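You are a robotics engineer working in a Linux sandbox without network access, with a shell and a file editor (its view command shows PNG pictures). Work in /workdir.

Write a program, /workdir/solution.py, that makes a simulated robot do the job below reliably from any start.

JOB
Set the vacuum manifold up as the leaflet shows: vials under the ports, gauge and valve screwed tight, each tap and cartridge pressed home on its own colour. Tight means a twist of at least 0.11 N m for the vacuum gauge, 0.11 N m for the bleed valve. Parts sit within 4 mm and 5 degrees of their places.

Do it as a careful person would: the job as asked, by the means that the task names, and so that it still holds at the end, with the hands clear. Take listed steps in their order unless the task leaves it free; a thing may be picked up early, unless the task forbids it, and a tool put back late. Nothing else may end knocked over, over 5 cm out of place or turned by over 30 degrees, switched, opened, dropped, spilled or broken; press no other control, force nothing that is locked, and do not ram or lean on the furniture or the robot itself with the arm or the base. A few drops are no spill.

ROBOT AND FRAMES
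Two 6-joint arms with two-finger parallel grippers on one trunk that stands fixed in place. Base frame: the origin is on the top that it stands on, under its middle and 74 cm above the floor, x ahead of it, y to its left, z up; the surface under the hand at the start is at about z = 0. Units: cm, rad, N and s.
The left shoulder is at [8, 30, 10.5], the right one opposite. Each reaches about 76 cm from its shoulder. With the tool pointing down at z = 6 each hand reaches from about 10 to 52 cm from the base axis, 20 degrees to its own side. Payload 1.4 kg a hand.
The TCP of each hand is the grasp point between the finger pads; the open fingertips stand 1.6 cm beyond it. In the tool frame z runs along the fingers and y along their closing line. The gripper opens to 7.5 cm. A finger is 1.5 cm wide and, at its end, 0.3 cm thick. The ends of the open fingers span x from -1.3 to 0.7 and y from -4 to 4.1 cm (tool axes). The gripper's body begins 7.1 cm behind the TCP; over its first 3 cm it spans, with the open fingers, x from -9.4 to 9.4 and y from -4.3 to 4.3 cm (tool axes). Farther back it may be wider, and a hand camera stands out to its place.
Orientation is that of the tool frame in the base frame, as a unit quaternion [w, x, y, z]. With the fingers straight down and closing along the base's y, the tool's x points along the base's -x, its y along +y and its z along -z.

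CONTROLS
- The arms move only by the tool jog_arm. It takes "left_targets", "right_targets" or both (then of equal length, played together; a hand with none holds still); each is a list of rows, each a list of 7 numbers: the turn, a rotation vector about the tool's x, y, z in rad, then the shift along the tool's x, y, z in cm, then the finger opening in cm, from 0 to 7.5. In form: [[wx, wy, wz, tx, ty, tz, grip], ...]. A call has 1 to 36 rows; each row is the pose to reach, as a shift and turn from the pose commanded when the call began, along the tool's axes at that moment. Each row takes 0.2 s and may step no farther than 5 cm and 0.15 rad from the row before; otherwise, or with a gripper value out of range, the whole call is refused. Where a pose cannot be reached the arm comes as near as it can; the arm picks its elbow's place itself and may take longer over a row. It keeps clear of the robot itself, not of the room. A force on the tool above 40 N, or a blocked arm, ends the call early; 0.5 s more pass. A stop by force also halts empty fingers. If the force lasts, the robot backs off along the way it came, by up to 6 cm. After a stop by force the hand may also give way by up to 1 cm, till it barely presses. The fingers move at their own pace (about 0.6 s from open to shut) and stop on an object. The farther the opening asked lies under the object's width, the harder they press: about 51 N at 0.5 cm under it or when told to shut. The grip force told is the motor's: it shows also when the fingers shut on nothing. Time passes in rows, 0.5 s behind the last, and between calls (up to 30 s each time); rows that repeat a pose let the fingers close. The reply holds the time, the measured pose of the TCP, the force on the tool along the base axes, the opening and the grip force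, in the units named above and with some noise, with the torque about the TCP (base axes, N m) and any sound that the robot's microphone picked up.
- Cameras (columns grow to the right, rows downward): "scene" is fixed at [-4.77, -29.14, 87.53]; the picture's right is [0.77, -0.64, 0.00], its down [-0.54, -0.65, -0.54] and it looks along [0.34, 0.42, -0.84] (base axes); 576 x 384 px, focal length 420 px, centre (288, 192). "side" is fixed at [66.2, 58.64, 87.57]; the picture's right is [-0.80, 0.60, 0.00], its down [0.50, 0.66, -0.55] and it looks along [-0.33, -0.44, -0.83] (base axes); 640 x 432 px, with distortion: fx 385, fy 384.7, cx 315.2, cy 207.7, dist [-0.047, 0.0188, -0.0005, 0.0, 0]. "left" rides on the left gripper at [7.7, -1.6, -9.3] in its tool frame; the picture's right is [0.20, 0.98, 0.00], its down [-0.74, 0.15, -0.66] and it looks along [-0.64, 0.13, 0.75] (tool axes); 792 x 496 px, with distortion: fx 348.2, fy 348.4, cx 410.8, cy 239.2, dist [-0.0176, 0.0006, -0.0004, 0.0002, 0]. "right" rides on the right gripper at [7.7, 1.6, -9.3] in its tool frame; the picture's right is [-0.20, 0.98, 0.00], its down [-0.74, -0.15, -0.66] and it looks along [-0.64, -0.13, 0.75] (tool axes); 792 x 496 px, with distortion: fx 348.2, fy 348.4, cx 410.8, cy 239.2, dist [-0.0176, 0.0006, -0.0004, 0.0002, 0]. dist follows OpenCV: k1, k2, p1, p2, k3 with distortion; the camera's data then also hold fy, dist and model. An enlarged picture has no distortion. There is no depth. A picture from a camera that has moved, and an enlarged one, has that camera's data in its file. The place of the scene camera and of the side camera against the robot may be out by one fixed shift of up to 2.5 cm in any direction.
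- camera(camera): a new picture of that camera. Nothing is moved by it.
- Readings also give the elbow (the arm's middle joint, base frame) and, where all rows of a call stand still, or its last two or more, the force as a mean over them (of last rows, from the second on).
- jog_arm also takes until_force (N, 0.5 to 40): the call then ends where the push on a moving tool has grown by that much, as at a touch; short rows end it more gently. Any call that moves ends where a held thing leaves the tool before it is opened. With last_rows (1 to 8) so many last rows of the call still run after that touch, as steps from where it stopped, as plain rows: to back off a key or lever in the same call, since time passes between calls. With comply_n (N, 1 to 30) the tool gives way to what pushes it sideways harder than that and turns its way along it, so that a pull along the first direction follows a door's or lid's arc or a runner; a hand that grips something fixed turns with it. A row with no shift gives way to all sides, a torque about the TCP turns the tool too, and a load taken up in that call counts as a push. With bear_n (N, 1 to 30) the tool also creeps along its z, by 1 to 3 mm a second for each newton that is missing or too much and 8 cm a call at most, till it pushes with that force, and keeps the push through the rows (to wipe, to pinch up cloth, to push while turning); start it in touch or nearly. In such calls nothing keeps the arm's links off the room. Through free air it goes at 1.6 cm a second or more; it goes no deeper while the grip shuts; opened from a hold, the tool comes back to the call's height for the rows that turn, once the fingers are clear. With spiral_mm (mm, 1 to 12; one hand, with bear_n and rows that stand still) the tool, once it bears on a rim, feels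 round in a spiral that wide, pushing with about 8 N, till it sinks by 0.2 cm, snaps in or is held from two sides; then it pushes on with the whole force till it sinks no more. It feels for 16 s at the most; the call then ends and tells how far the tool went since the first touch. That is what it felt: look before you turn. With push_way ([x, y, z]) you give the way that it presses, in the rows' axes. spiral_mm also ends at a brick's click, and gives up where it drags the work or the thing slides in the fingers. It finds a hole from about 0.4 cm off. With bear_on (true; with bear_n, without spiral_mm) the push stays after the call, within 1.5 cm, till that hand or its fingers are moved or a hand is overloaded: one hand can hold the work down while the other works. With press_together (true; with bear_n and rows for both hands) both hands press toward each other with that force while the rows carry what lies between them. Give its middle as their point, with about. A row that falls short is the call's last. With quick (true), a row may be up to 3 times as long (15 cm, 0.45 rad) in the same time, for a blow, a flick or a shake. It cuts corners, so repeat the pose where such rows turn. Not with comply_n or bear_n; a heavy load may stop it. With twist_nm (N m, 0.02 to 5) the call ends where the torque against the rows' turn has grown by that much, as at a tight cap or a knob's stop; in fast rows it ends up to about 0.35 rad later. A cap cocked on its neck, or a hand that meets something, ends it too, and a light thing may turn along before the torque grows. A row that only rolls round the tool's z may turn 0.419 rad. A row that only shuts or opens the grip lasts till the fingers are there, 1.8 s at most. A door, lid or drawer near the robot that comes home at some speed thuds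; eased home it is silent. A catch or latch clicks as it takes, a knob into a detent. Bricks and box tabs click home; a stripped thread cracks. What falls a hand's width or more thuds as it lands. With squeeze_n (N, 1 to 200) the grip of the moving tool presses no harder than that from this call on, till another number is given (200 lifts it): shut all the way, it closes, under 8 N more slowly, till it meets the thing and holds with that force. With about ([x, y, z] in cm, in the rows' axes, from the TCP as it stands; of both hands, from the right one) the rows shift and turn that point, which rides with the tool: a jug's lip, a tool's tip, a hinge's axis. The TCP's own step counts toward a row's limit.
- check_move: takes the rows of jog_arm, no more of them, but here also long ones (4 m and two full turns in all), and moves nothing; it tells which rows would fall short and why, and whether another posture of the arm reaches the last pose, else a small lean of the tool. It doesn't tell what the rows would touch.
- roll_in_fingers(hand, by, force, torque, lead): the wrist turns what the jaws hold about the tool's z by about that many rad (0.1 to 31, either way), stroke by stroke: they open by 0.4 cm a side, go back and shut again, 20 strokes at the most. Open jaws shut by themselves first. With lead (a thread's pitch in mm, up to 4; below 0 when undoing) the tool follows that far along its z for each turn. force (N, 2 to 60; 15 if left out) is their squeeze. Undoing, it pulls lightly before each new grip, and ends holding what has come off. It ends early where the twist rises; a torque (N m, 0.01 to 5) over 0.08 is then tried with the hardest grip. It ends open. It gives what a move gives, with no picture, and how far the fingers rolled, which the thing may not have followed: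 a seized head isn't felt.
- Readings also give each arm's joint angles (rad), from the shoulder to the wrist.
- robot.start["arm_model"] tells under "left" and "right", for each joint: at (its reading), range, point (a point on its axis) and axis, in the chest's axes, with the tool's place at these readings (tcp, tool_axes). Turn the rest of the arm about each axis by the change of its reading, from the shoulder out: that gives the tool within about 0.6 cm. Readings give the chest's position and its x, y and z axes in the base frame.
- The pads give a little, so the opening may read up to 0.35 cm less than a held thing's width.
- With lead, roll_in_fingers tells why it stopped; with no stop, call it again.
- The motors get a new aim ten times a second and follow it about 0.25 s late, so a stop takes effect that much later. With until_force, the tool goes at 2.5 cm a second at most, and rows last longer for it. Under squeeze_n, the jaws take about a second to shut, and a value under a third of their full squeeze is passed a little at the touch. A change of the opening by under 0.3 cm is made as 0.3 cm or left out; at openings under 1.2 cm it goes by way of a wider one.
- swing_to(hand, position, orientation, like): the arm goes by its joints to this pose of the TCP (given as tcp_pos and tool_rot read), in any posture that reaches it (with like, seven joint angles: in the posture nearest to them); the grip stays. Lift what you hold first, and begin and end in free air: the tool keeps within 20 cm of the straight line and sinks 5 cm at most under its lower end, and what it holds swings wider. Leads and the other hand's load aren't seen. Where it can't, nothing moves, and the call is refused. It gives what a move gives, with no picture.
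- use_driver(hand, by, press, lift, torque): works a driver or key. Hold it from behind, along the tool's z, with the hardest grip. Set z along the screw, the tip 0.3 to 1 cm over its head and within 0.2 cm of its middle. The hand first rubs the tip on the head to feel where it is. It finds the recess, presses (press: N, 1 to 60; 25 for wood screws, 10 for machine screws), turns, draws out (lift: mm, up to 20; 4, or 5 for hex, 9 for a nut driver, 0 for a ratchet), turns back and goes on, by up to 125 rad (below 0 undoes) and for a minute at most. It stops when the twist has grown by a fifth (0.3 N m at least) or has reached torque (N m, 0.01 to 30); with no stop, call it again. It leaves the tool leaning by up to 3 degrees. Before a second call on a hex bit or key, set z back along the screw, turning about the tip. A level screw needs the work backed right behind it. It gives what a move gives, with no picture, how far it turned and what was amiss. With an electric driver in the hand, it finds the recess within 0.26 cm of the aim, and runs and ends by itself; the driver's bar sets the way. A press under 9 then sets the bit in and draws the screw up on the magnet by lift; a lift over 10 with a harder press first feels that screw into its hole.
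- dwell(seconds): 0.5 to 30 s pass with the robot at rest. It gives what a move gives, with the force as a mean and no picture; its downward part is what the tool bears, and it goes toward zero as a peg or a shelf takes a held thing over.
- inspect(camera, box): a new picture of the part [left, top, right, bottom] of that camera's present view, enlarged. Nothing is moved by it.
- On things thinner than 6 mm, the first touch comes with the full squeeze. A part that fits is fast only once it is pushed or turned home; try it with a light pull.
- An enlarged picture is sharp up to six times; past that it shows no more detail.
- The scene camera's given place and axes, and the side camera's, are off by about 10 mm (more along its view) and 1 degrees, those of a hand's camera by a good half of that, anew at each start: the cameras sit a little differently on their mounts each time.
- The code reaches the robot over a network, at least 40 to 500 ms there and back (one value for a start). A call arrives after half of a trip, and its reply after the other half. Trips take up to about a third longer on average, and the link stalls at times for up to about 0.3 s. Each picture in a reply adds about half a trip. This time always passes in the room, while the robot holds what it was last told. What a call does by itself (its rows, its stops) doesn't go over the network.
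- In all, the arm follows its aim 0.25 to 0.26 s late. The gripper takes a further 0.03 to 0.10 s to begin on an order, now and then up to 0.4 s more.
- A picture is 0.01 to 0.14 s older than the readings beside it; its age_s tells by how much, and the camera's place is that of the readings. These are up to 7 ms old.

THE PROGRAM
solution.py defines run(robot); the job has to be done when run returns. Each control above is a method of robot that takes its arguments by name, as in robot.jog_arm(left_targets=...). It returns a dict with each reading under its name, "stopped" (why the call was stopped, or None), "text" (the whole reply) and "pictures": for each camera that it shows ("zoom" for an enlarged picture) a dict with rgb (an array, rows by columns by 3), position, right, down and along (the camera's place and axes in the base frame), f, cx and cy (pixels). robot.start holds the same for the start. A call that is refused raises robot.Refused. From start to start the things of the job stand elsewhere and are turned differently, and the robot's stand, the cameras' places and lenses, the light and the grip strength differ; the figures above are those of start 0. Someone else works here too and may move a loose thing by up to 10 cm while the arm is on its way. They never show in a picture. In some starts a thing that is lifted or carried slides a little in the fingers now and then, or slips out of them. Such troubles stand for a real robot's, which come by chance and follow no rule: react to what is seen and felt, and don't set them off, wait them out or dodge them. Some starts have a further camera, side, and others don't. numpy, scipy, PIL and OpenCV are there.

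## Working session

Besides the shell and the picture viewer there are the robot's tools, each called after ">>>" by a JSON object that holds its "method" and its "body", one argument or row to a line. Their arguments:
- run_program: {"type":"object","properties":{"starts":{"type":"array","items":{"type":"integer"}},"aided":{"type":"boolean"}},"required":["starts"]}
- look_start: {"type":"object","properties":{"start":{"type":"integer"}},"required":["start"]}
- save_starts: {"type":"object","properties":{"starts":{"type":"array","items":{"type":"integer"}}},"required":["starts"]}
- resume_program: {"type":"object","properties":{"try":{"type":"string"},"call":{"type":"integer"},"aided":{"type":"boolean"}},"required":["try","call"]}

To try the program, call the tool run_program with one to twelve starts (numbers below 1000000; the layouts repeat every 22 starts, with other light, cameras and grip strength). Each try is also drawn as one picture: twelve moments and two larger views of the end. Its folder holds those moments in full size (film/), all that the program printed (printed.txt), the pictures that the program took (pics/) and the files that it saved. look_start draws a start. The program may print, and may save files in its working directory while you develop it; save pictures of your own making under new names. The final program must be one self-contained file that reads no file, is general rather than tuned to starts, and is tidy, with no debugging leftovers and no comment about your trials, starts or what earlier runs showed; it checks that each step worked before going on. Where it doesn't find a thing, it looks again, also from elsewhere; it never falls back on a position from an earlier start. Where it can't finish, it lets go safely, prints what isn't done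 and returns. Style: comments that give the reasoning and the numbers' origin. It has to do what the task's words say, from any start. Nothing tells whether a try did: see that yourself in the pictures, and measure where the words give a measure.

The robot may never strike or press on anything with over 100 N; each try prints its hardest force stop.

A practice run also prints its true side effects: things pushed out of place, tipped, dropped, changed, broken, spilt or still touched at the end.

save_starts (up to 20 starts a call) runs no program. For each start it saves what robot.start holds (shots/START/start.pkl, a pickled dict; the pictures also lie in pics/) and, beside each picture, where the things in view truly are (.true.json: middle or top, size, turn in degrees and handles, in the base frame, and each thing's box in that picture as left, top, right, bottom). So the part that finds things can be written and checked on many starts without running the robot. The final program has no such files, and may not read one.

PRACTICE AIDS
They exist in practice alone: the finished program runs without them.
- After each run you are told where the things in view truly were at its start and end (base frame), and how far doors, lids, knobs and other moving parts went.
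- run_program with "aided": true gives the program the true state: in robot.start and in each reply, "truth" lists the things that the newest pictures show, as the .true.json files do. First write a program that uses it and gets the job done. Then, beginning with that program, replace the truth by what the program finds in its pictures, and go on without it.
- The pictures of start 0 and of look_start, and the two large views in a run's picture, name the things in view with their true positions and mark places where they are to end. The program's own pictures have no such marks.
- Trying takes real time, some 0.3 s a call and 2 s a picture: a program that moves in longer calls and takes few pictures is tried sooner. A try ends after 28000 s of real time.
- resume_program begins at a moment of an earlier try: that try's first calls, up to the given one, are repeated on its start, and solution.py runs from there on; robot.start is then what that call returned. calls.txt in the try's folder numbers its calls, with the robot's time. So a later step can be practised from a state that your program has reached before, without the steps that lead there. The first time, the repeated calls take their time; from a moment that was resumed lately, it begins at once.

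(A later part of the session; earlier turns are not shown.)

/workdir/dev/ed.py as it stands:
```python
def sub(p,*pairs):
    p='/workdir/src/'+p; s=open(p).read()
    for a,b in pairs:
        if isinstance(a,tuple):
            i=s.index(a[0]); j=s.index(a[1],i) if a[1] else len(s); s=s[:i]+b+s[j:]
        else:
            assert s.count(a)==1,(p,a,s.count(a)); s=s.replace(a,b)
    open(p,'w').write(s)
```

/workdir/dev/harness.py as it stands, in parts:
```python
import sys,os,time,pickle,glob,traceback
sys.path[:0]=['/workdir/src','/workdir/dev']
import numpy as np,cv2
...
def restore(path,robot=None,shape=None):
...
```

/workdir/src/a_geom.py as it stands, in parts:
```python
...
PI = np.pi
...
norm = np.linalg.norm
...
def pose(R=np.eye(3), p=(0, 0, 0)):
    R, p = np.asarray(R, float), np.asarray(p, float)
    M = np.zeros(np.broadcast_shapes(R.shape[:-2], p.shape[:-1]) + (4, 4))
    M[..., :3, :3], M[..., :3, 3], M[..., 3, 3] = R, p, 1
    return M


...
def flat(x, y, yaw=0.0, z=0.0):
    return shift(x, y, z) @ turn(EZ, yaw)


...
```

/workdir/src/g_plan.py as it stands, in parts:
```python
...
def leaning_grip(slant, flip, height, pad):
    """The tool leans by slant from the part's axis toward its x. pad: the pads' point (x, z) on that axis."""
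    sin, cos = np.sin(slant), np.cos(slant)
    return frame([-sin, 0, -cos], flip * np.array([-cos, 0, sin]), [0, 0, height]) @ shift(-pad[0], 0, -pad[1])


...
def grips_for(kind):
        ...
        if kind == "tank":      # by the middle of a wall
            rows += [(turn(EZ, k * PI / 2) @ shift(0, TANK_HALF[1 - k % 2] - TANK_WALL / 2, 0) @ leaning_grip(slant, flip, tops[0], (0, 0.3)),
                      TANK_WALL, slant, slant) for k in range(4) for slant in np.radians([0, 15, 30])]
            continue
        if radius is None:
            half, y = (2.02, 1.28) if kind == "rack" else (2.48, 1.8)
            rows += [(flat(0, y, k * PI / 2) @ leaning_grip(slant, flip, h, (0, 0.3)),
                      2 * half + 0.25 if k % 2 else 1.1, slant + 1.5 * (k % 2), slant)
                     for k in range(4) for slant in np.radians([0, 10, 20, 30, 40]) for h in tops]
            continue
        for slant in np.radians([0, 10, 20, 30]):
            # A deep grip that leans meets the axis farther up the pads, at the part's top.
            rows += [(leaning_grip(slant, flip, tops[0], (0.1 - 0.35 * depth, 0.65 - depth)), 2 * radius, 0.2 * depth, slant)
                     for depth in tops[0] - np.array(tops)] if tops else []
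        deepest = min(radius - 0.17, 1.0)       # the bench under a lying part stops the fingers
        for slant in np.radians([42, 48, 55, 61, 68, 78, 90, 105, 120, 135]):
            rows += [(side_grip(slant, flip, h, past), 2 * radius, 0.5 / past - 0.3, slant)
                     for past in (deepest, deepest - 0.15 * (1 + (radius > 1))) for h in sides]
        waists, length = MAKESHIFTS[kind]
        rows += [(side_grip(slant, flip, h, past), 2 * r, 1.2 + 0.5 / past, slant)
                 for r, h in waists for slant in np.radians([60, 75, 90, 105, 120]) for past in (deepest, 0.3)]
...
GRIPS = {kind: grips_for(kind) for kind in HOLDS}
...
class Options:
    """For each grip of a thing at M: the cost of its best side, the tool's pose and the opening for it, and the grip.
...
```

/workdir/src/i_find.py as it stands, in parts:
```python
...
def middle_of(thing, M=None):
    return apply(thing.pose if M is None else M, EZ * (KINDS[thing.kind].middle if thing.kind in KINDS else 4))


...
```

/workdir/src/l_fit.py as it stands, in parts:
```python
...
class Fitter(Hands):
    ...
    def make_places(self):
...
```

```bash
cd /workdir/dev; cat > /tmp/e.py <<'E'
import sys; sys.path.insert(0,'/workdir/dev')
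from ed import sub
sub('g_plan.py',('''                     for k in range(4) for slant in np.radians([0, 10, 20, 30, 40]) for h in tops]
''','''                     for k in range(4) for slant in np.radians([0, 10, 20, 30, 40]) for h in tops]
            # Flat grips, high on the handle, reach a plate that someone has pushed far off.
            rows += [(flat(0, y, k * PI / 2) @ leaning_grip(slant, flip, tops[0] + 0.6, (0, 0.6)),
                      2 * half + 0.25 if k % 2 else 1.1, 3 + slant, slant) for k in range(4) for slant in np.radians([48, 56, 64, 72])]
'''))
E
python /tmp/e.py; cat > f15.py <<'E'
from harness import *
from m_job import *
import glob
S=restore('/workdir/runs/015_start53/s98.pkl'); S.make_places(); arm=S.arms['left']
for t in S.world.things.values():
    if t.kind not in ('walls',): t.pose=None
for plate in (S.rack,S.cover):
  plate.failed=[]; print(plate.name)
  for r in (52,55,58,60,62,64):
    row=[]
    for yaw in np.radians(np.arange(0,360,15)):
        plate.pose=flat(6+r*np.cos(.5),30+r*np.sin(.5),yaw+.5); o=Options(S.world,arm,plate,plate.pose,True,4); c=o.cost+GRIPS[plate.kind].costs
        row.append('%3d'%np.degrees(GRIPS[plate.kind].slants[c.argmin()]).round() if np.isfinite(c.min()) else '  -')
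    print(r,''.join(row))
  plate.pose=None
D=[]
for n in range(22):
    S=restore(f'sv/{n}.pkl'); D.append([round(min(norm(t.pose[:2,3]-[6,y]) for y in(-30,30))) for t in (S.rack,S.cover)]+[round(max(min(norm(middle_of(t)[:2]-[6,y]) for y in(-30,30)) for t in S.parts if t.pose is not None))])
print(D)
E
python f15.py
```

```text
rack
52  30 30 30 40 40 30 30 30 40 40 30 30 30 30 40 40 30 30 30 30 30 40 40 30
55  40 40 40 40 30 40 40 40 30 40 40 40 40 40 40 40 40 40 40 40 40 40 40 40
58  40 40 40 56 40 40 40 40 40 56 40 40 40 40 48 56 48 40 40 40 48 56 48 40
60  40 40 48 56 48 40 40 40 48 56 48 40 40 48 56 64 56 48 48 48 56 64 56 48
62  48 56 56 64 56 48 48 48 56 64 56 56 48 56 56 72 64 56 56 56 56 72 56 56
64  56 56 64 72 64 56 56 56 56 72 64 56 56 56 64 72 64 64 56 64 64 72 64 56
cover
52  30 30 30 30 30 30 20 30 30 30 30 30 30 30 30 40 30 48 48 48 30 40 30 30
55  30 30 40 40 30 48 48 48 30 40 40 30 30 40 40 40 48 48 48 48 48 40 40 40
58  40 40 40 40 48 48 48 48 48 40 40 40 40 40 40 56 48 48 48 48 48 56 40 40
60  40 40 40 56 48 48 48 48 48 56 40 40 40 40 56 56 56 48 48 48 56 56 56 40
62  48 48 48 56 48 48 48 48 48 56 56 48 48 48 56  - 56 56 56 56 56  - 56 48
64  56 56 56 56 56 48 48 48 56 56 56 56 56 56 56  - 56 56 56 56 56  - 56 56
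[[54, 24, 60], [50, 22, 53], [41, 24, 56], [48, 22, 62], [49, 30, 55], [50, 24, 57], [33, 24, 56], [38, 17, 55], [40, 26, 52], [52, 30, 53], [56, 31, 53], [41, 22, 59], [42, 22, 52], [41, 20, 52], [43, 23, 51], [48, 21, 49], [48, 23, 58], [41, 22, 58], [45, 24, 61], [46, 21, 56], [45, 23, 51], [47, 25, 60]]
```

```bash
cd /workdir; ls; wc -l src/*.py
```

```text
dev
dump.py
dump2.py
old
pics
runs
shots
solution.py
src
start0
tools_montage.py
v
   198 src/a_geom.py
   338 src/b_vision.py
   204 src/c_shapes.py
   165 src/d_calib.py
   165 src/e_world.py
   218 src/f_arm.py
   263 src/g_plan.py
   157 src/h_eyes.py
   351 src/i_find.py
   289 src/j_survey.py
   222 src/k_hands.py
   257 src/l_fit.py
   551 src/m_job.py
  3378 total
```

```bash
cd /workdir; cat src/f_arm.py
```

```text
from e_world import *  #dev


# ======================================================================================
# Moving a soft arm with friction to a fraction of a millimetre
# ======================================================================================

# Measured on the arms, joint by joint.
STIFFNESS = np.array([80, 80, 80, 10, 10, 10.0])                        # N m for each rad that a joint lags
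PLAY = np.array([0.0039, 0.001, 0.0004, 0.0012, 0.0015, 0.0021])        # rad by which a link trails its motor
# A motor trails its aim (rad) by its friction, by an offset, and by a sag that grows with the lever of the weight.
LAG = np.array([[0.0063, 0, 0], [0.0106, -0.006, 0.017], [0.0135, -0.005, 0.005], [0.013, -0.001, -0.002],
                [0.015, 0, 0], [0.014, 0, 0]])
FLEX = 0.085            # under a load, a link gives way against its motor by this share of the motor's lag
MOST_WIND = np.array([0.2, 0.2, 0.2, 0.5, 0.5, 0.5])                    # rad of lag, beyond which the arm counts as blocked
WEIGHTS = {"cover": 3.4, "rack": 1.5, "gauge": 0.8, "valve": 0.8}       # N, by the sag that they cause
SCATTER = 0.0035        # rad. Joints stick and slip, so any move ends about this far off, and no smaller one can be made.


class Trouble(Exception):
    """A step did not go as planned. The job looks again and tries anew."""


class NoWay(Trouble):
    """A move that cannot be made. Nothing has moved."""


class Stopped(Trouble):
    """The robot has ended a move early."""


class Arm:
    """q: the joints' angles less their play. aim: the joints of the pose that was last commanded."""

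    def __init__(self, robot, model):
        self.robot, self.model, self.side = robot, model, model.side
        self.lag, self.lag_doubt = LAG.copy(), np.tile(np.diag([0.002, 0.006, 0.009]) ** 2, (6, 1, 1))
        self.way = np.zeros(6)
        self.q = self.read = self.aim = joints_of(self.side, robot.start[self.side + "_joint angles"])
        self.grip, self.adrift, self.load = 7.5, True, None
        self.snaps = 0                      # how often a push fit was heard to take, less how often one came out
        self.planned = []                   # postures that the other arm is to keep clear of
        self.parked = np.array([1.25 * (self.side == "left"), -0.45, 1.4, 1.2, 0, 0])
        self.take(robot.start)

    def take(self, reply):
        read = joints_of(self.side, reply[self.side + "_joint angles"])
        pull, friction, moved = self.aim - self.sag(read) - read, self.lag[:, 0], read - self.read
        self.way = np.where((np.abs(pull) > 0.6 * friction) & (np.abs(moved) > 2 * PLAY), np.sign(pull),
                            np.clip(self.way + moved / PLAY, -1, 1))
        strain = pull - np.clip(pull, -friction, friction) + self.bearing(read)
        self.read, self.q = read, read - PLAY * self.way - FLEX * strain
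        self.opening = reply[self.side + "_opening"]
        self.force, self.torque = (np.array(reply[self.side + name]) for name in ("_wrist_force", "_torque"))
        heard = str(reply.get("heard"))
        self.snaps += len(re.findall("snap|click", heard)) - heard.count("pop")

    @property
    def tool(self):
        return self.model.tool(self.q)

    def lag_terms(self, q, way):
        return np.c_[way, np.ones(6), np.r_[0, self.model.weight(q), 0, 0]]

    def wind(self, q, point):
        """By how much each joint has to be wound up for each newton that a point on the tool presses down with."""
        return -jacobian(self.side, q, point)[..., 5, :] / 100 / STIFFNESS

    def strength(self, q, point):
        """How hard that point can press (N)."""
        wind = self.wind(q, point)
        room = np.minimum(np.where(wind > 0, Q_HIGH - q, q - Q_LOW) - 0.02, MOST_WIND)
        return (np.maximum(room, 0.02) / (np.abs(wind) + 1e-6)).min(-1)

    def bearing(self, q):
        """The wind that bears the load's weight."""
        weight = 0 if self.load is None else WEIGHTS.get(self.load.kind, 0)
        return -weight * self.wind(q, apply(inv(self.load.grip), 2.4 * EZ)) if weight else np.zeros(6)

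    def sag(self, q):
        return (self.lag * self.lag_terms(q, np.zeros(6))).sum(1) + self.bearing(q)

    def links(self, F, margins):
        out = []
        for k, radius in zip((1, 2, 3), LINK_RADIUS + np.array(margins)):
            out += [rod(F[k][:3, 3], F[k + 1][:3, 3], radius), cone(-radius, radius, radius).moved(F[k + 1])]
        return out

    def solids(self, q=None):
        """What of the arm hides things from a camera."""
        F = self.model.frames(self.q if q is None else q)
        hand = hand_solids(round(self.opening, 1)) + [box((0, 10.6), span(3.6), (-13, -9.7))]
        return self.links(F, [0, 0, 0]) + [s.moved(F[-1]) for s in hand]

    def berth(self, q):
        """What the other arm keeps out of. The robot itself refuses to bring a wrist within 5 cm of an upper arm."""
        F = self.model.frames(q)
        load = [] if self.load is None else self.load.shape.placed(F[-1] @ inv(self.load.grip))
        hand = box((-11.5, 13), span(8), (-17, TIP + 2)).moved(F[-1])
        return self.links(F, [5, 3, 2.5]) + [cone(-10, 8, 9).moved(F[0]), hand] + load

    def anchor(self, q=None):
        """Rows count from the commanded pose, which is not told after a stop. A swing sets it anew."""
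        q = np.clip(self.read + self.sag(self.read) if q is None else q, Q_LOW + 0.004, Q_HIGH - 0.004)
        M = forward(self.side, q)
        try:
            self.take(self.robot.swing_to(hand=self.side, position=M[:3, 3].tolist(), like=reading_of(self.side, q),
                                          orientation=np.roll(Rotation.from_matrix(M[:3, :3]).as_quat(), 1).tolist()))
        except self.robot.Refused:      # the stop has left the command at about the measured pose
            q = self.read
        self.aim, self.adrift = q, False

    def jog(self, rows, aim, **options):
        """Send rows that end at the joint angles aim. Where they are cut short, the commanded pose is not known."""
        rows = np.c_[rows, np.full(len(rows), self.grip)].tolist()
        try:
            reply, self.aim = self.robot.jog_arm(**{self.side + "_targets": rows}, **options), aim
        except self.robot.Refused as refusal:
            raise NoWay(f"the robot refused: {refusal}")
        short = re.search(r"short by ([\d.]+) cm and ([\d.]+) rad", reply["text"])
        stopped = reply["stopped"] or short and (float(short[1]) > 0.3 or float(short[2]) > 0.04)
        if stopped:
            self.aim = joints_of(self.side, reply[self.side + "_joint angles"])
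        self.adrift |= bool(short or stopped)
        self.take(reply)
        if stopped:
            raise Stopped(f"the {self.side} arm stopped: {reply['stopped'] or short[0]}")

    def send(self, aims, **options):
        """Command these joint angles, one row each, with more rows between them where a step is too long."""
        aims = np.vstack([self.aim, np.clip(aims, Q_LOW + 0.004, Q_HIGH - 0.004)])
        while True:
            poses = forward(self.side, aims)
            steps = to_twist(inv(poses[:-1]) @ poses[1:])
            long = np.flatnonzero((norm(steps[:, :3], axis=1) > 0.135) | (norm(steps[:, 3:], axis=1) > 4.8))
            if not len(long):
                break
            aims = np.insert(aims, long + 1, (aims[long] + aims[long + 1]) / 2, 0)
        at = 0
        while at < len(aims) - 1:
            rows = to_twist(inv(poses[at]) @ poses[at:at + 37])
            fits = norm(np.diff(rows[:, :3], axis=0), axis=1) < 0.149      # far round, rotation vectors part faster
            rows = rows[1:1 + (len(fits) if fits.all() else fits.argmin())]
            at += len(rows)
            self.jog(rows, aims[at], **options)

    def follow(self, Q, free=True, **options):
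        """Lead the joints through the angles Q, each by as much as it trails. free: nothing will be touched."""
        if self.adrift:
            self.anchor()
        lead = self.lag[:, 0] + PLAY
        start = last = self.q
        way, aims = np.clip((self.aim - self.sag(start) - start) / lead, -1, 1), []
        for q in Q:
            way, last = np.clip(way + 2 * (q - last) / SCATTER, -1, 1), q
            aims.append(q + self.sag(q) + FLEX * self.bearing(q) + lead * way)
        self.send(aims, **options)
        if free and not self.adrift:        # a Kalman filter for each joint learns its lag from where it has come to rest
            travelled = np.abs(np.array(Q) - start).max(0)
            self.lag_doubt[:, 1, 1] += (0.002 + 0.01 * min(travelled.max(), 0.4)) ** 2
            lags = self.aim - self.read - self.bearing(self.read)
            for j, terms in enumerate(self.lag_terms(self.read, way)):
                # A lag that is far off the usual one means that the arm has touched something after all.
                if abs(way[j]) == 1 and travelled[j] > SCATTER and abs(lags[j] - LAG[j] @ terms) < 0.035:
                    shared = self.lag_doubt[j] @ terms
                    gain = shared / (terms @ shared + SCATTER ** 2)
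                    self.lag[j] += gain * (lags[j] - self.lag[j] @ terms)
                    self.lag_doubt[j] -= np.outer(gain, shared)

    def line(self, M, step=0.5):
        """Joint angles along the straight line from the tool's pose to M."""
        move = to_twist(inv(self.tool) @ M)
        count = int(max(norm(move[3:]) / step, norm(move[:3]) / (0.08 * step))) + 1
        Q, room = self.model.solve(self.tool @ from_twist(np.outer(np.arange(1, count + 1) / count, move)))
        if room[-1] < -0.03:
            raise NoWay(f"the {self.side} arm cannot reach there")
        return np.clip(Q, Q_LOW, Q_HIGH)

    def move(self, M, step=0.5, free=True):
        self.follow(self.line(M, step), free)

    def miss(self, M, point):
        """How far a point on the tool is from where it would be at the tool pose M."""
        return apply(self.tool, point) - apply(M, point)

    def settle(self, M, point, within, tries, height=0.3, free=True):
        """Bring a point on the tool to where it is at the tool pose M. height: how much that counts against sideways.
        Each joint that moves brings its scatter in, so only those are moved that do more good than that."""
        weights = np.array([4, 4, 4, 1, 1, height])
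        for _ in range(tries):
            error = np.r_[to_twist(M @ inv(self.tool))[:3], -self.miss(M, point)] * weights
            if norm(error) < within:
                break
            J, steps = jacobian(self.side, self.q, point) * weights[:, None], []
            for used in np.array(list(itertools.product((0, 1), repeat=6)))[1:]:
                step = np.linalg.solve((J * used).T @ (J * used) + np.eye(6), (J * used).T @ error)
                steps.append((norm(error - J @ step) ** 2 + norm(0.7 * SCATTER * J * used) ** 2, step))
            left, step = min(steps, key=lambda s: s[0])
            if left > norm(error) ** 2:
                break
            self.follow([np.clip(self.q + step, Q_LOW, Q_HIGH)] * 2, free)
        return self.miss(M, point)

    def push(self, forces, point, q=None):
        """Press straight down with a point of the tool that is in touch, in the posture q, with one force (N) after
        the other. Each joint is wound up by its own share of the torque, so no part of the push goes sideways."""
        if self.adrift:
            self.anchor()
        q, aims = self.q if q is None else q, [self.aim]
        for force in forces:
            wind = min(force, self.strength(q, point)) * self.wind(q, point)
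            aim = q + self.sag(q) + (1 + FLEX) * wind + np.clip(wind / 0.02, -1, 1) * self.lag[:, 0] / 2
            aims += list(np.linspace(aims[-1], aim, 3 + int(np.abs(aim - aims[-1]).max() / 0.06))[1:])
        self.send(aims[1:])

    def set_grip(self, opening, squeeze=None):
        self.grip = float(np.clip(opening, 0, 7.5))
        self.jog(np.zeros((2, 6)), self.aim, **({} if squeeze is None else {"squeeze_n": squeeze}))
```

```bash
cd /workdir; cat src/k_hands.py
```

```text
from j_survey import *  #dev
from harness import trace, tw, said, truth  #dev


# ======================================================================================
# Taking things up and putting them down
# ======================================================================================

def covariance_in(M, about, covariance):
    """A covariance of twists in the frame about, as one of twists in the frame M."""
    A = adjoint(inv(M) @ about)
    return A @ covariance @ A.T


def outer_points(thing, M):
    return apply(M, thing.balls[::len(thing.balls) // 30 + 1, :3])


def is_between_jaws(arm, thing):
    """The pads give by up to 0.35 cm."""
    return max(thing.width - 0.5, 0.1) < arm.opening < thing.width + 0.3


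PAD = np.array([0, 0, 0.7])         # the middle of what the pads grip with
# How far a thing may sit in the jaws from where it was meant to (tool axes): the pads hold it best across.
IN_JAWS = spread([1.5, 4, 1.5], [0.2, 0.06, 0.2])
Grasp = collections.namedtuple("Grasp", "cost tool opening grip width")


class Hands(Scout):
    def close_up(self, arm, P, margin):
        middle = (P.min(0) + P.max(0)) / 2
        radius = norm(P - middle, axis=1).max() + margin
        return self.eyes.take(arm, middle, radius) if radius < 9 else self.eyes.take(arm)

    def sought(self, thing, M, picture, prior, far=0.0):
        """Fit a thing to one picture. If it is not where it is expected, try up to far cm round there."""
        screens = self.world.screens(picture, [thing])
        reach = min(0.1 + 2.5 * point_doubt(thing.balls[:, :3], prior), 1)
        best = fit(thing.shape, M, [picture], prior, narrowing(reach, 0.1), lambda p: screens)
        if best.score < 0.5 and far:
            for guess in slide(thing.shape, M, picture, far, screens, 2):
                # The slide is across the picture; the prior tells how much of it is depth.
                ray = apply(inv(M), middle_of(thing, guess)) - apply(inv(M), picture.pose[:3, 3])
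                move, stiff = (inv(M) @ guess)[:3, 3], np.linalg.inv(covariance_in(shift(middle_of(thing, M)) @ pose(M[:3, :3]), M, prior)[3:, 3:])
                guess = M @ shift(move - ray * (ray @ stiff @ move) / (ray @ stiff @ ray))
                result = fit(thing.shape, guess, [picture], prior, narrowing(reach, 0.1), lambda p: screens)
                best = result if result.score > best.score + 0.1 else best
        trace(f"{thing.name} {best.score:.2f} {best.seen}", picture, (thing, best.pose))  #dev
        return best

    def post(self, arm, P, solids, merit):
        """Bring a hand to where its camera shows the points P past the solids. merit(sides): what a side is worth."""
        middle = P.mean(0)
        Q, cameras = (np.concatenate([[now], new]) for now, new in zip((arm.q, arm.model.camera(arm.q)), self.eyes.lookouts(arm, middle)))
        rays = cameras[:, :3, 3] - middle
        worth = merit(unit(rays)) * np.minimum(28 / norm(rays, axis=1), 1) ** 0.7 - 0.05 * np.abs(Q - arm.q).max(1)
        worth[0] *= 1.4         # staying saves a move
        k = np.flatnonzero(worth > 0)
        gap, low = self.world.room(arm, Q[k], arm.grip, 2, load=carried(arm))
        k = k[(gap >= np.where(k, 2, 1)) & (low > HEADROOM)]
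        k = k[np.argsort(-worth[k] * RANDOM.uniform(0.5, 1, len(k)) * (1 + (k == 0)))[:120]]
        worth = worth[k] * self.eyes.shown(arm.side, cameras[k], P, arm.grip, [s for s in solids if s.gap(middle) < 45]).mean(1)
        for n in np.argsort(-worth)[:5]:
            if k[n] == 0 or self.go(arm, Q[k[n]], None):
                log("   post", arm.side, "stays" * int(k[n] == 0), len(Q), len(k), "worth", round(worth[n], 2), "far", round(norm(rays[k[n]])), "up", round(unit(rays[k[n]])[2], 2))  #dev
                return

    def hover(self, arm, thing, tool, opening):
        """Go to where the hand's camera shows a thing: just short of the grip, as the arm errs alike there."""
        backs = np.array([d * unit(EZ - share * tool[:3, 2]) for d in (9, 6.5, 4, 2.8) for share in (0, 0.6, 2, 20)])
        Q, reach = arm.model.solve(shift(backs) @ tool)
        gap, low = self.world.room(arm, Q, opening, 1, self.world.arms.values())
        P, screens = outer_points(thing, thing.pose), self.world.opaque([thing])
        shown = self.eyes.shown(arm.side, arm.model.camera(Q), P, opening, screens).mean(1)
        shown *= (reach > 0.03) & (gap > 0.05)
        k = ((shown + 0.04 * backs[:, 2] + 0.5 * gap) * (shown > 0.45)).argmax()
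        if shown[k] > 0.45:
            return self.reach(arm, shift(backs[k]) @ tool, opening)
        self.park(self.other(arm))
        self.post(arm, P, screens, lambda sides: sides[:, 2])

    def best_grip(self, arm, thing, costs, lift=4, extra=None):
        """The cheapest grip on a thing where it is. costs: what each of its grips will cost later on."""
        found = []
        for askew in (False, True):
            options = Options(self.world, arm, thing, thing.pose, True, lift, np.isfinite(costs), extra, askew)
            k = (options.cost + costs).argmin()
            found.append(Grasp(options.cost[k] + costs[k], options.tool[k], options.opening[k], options.grip[k],
                               GRIPS[thing.kind].widths[k]))
            stands = thing.kind not in KINDS or thing.pose[2, 2] > 0.8
            if options.cost[k] < 4.5 or stands:
                break
        return min(found, key=lambda grasp: grasp.cost)

    def grasp(self, arm, thing, costs, lift):
        """Look at a thing closely and shut the jaws on it."""
        def chosen(extra=None):
            grasp = self.best_grip(arm, thing, costs, lift, extra)
            if np.isinf(grasp.cost):
                raise NoWay(f"no grip on the {thing.name}")
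            thing.failed.append((arm.side, grasp.tool))
            return grasp

        grasp = chosen()
        self.hover(arm, thing, grasp.tool, grasp.opening)
        picture = self.close_up(arm, outer_points(thing, thing.pose), 2)
        prior = spread([3, 3, 8], [0.25, 0.25, 0.08]) if thing.kind in KINDS else spread([0.6, 0.6, 2], [0.3, 0.3, 0.08])
        result = self.sought(thing, thing.pose, picture, covariance_in(thing.pose, shift(middle_of(thing)), prior), 2)
        log("take", thing.name, arm.side, "slant", round(np.degrees(angle_between(grasp.grip[:3, 2], -EZ))), "width", grasp.width, "open", round(grasp.opening, 1), "askew", round(np.degrees(norm(to_twist(inv(thing.pose @ grasp.grip) @ grasp.tool)[:3]))), "score", round(result.score, 2), result.seen, "moved", middle_of(thing, result.pose) - middle_of(thing), "at", middle_of(thing))  #dev
        wrong = thing.colour and paint_on(thing, result.pose, [View(picture, picture.robot)]) < 0.08
        log("   paint", thing.colour and round(paint_on(thing, result.pose, [View(picture, picture.robot)]), 2))  #dev
        # A plate that was moved by one pitch of its holes still fits by half: that calls for a second look, once.
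        least = 0.38 if thing.kind in KINDS or len(thing.failed) > 1 else 0.62
        if result.score < least or result.seen < 15 or wrong:
            thing.pose = None
            raise Trouble(f"the {thing.name} is not where it was seen")
        thing.failed.pop()
        thing.pose = result.pose
        grasp = chosen(lambda tools, Q: 1.2 * np.abs(Q - arm.q).max(1))
        thing.width, arm.grip = grasp.width, grasp.opening
        self.close_on(arm, thing, grasp.tool, HOLDS[thing.kind][3])
        thing.holder, thing.grip, thing.misses, arm.load = arm, grasp.grip, 0, thing
        return grasp.tool

    def take(self, arm, thing, costs):
        arm.move(shift(0, 0, 3.5) @ self.grasp(arm, thing, costs, 4), 0.7, False)
        meant = thing.grip
        seen = self.look_at_load(arm)
        thing.failed.pop()
        if thing.kind not in KINDS and (not seen or norm((thing.grip - meant)[:3, 3]) > 0.9):
            self.put_back(arm)
            raise Trouble(f"the {thing.name} has slid in the jaws")

    def close_on(self, arm, thing, tool, squeeze):
        """Lower the open jaws round a thing, to this tool pose, and shut them."""
        top = max(s.centre[2] + s.extent[2] for s in thing.solids) - tool[2, 3] + TIP + 0.5
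        above, spare = shift(0, 0, np.clip(top, 1.5, 4)) @ tool, (arm.grip - thing.width) / 2
        for _ in range(3):
            glide(self.world, arm, above)
            arm.settle(above, PAD, min(0.4 * spare, 0.2), 4)
            arm.move(shift(0, 0, -0.05) @ tool, 0.45, False)
            first = miss = arm.miss(tool, PAD)
            if miss[2] < 0.5:       # else a finger has landed on something
                miss = arm.settle(tool, PAD, 0.15, 3, 1.3, False)
            log("   close on", first, miss, "spare", round(spare, 2))  #dev
            if miss[2] < 0.2 and norm(miss) < 0.4:
                break
        else:
            arm.move(above, free=False)
            thing.pose = thing.pose if thing.kind in KINDS else None
            raise Trouble(f"the jaws do not get round the {thing.name}")
        arm.set_grip(0, squeeze)
        log("   opening", arm.opening, "want", thing.width)  #dev
        if not is_between_jaws(arm, thing):
            arm.set_grip(thing.width + 2 * spare)
            arm.move(above, free=False)
            thing.pose = thing.pose if thing.kind in KINDS else None
            raise Trouble(f"the jaws have not shut on the {thing.name} as they should")

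    def check_load(self, arm):
        if not is_between_jaws(arm, arm.load):
            raise Trouble(f"the {arm.load.name} is not in the jaws as it should be")

    def look_at_load(self, arm):
        """See how the thing sits in the jaws, and tell whether it was seen. If it has slid, then downward."""
        thing = arm.load
        self.check_load(arm)
        picture = self.close_up(arm, outer_points(thing, arm.tool @ inv(thing.grip)), 1.5)
        tool, best = arm.model.tool(picture.q), Fit(None, None, 0, -1)
        for slid in (0, 0.8, 1.6, 2.4, 3.2)[:3 if thing.kind in KINDS else 5]:
            if best.score < 0.6:
                result = self.sought(thing, shift(0, 0, -slid) @ tool @ inv(thing.grip), picture,
                                     covariance_in(np.eye(4), thing.grip, IN_JAWS), 1.5 * (slid == 0))
                best = result if result.score > best.score + 0.08 else best
        log("   in hand", round(best.score, 2), best.seen, tw(to_twist(inv(tool) @ best.pose @ thing.grip)), "opening", arm.opening)  #dev
        seen = best.score > (0.35 if thing.kind in KINDS else 0.45)
        if seen:
            thing.grip = inv(best.pose) @ tool
        return seen

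    def let_go(self, arm, M=None, spare=0.45):
        """Open the jaws and draw them up off the thing, which stays at M."""
        thing = arm.load
        thing.pose = arm.tool @ inv(thing.grip) if M is None else M
        arm.set_grip(thing.width + 2 * spare)
        thing.holder = arm.load = None
        self.draw_off(arm, thing)

    def draw_off(self, arm, thing):
        top = max(s.centre[2] + s.extent[2] for s in thing.solids) - arm.tool[2, 3] + TIP + 0.6
        # Straight up may be out of reach or blocked: then back along the fingers.
        best = []
        for share in (0, 0.7, 20):
            Q, reach = arm.model.solve(shift(np.outer(np.linspace(0.4, np.clip(top, 2, 5), 8), unit(EZ - share * arm.tool[:3, 2]))) @ arm.tool)
            gap = self.world.room(arm, Q, arm.grip, 0.5)[0]
            Q = Q[:np.argmax(np.r_[(reach < 0.01) | (gap < min(gap[0], 0.2) - 0.15), True])]
            best = Q if len(Q) > len(best) else best
        if len(best):
            arm.follow(best, False)

    def put_down(self, arm, tool, M):
        """Lay or stand the load on the bench, at M."""
        thing = arm.load
        thing.failed.append((arm.side, tool))
        self.reach(arm, shift(0, 0, 2.5) @ tool)
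        self.look_at_load(arm)
        # What has slid in the jaws is to touch the bench all the same, unless the hand would do so first.
        low = self.world.room(arm, arm.model.solve(tool)[0][None], arm.opening)[1][0]
        arm.move(shift(0, 0, -min(foot_height(thing, tool @ inv(thing.grip)) + 0.1, low)) @ tool, 0.35, False)
        self.check_load(arm)
        self.let_go(arm, M)
        thing.failed.pop()

    def put_back(self, arm):
        """Leave the load just as it was found."""
        thing = arm.load
        tool = thing.pose @ thing.grip
        if norm((arm.tool - tool)[:2, 3]) > 2:
            self.reach(arm, shift(0, 0, 2.5) @ tool)
        arm.move(shift(0, 0, -0.1) @ tool, 0.35, False)
        self.let_go(arm, thing.pose)
```

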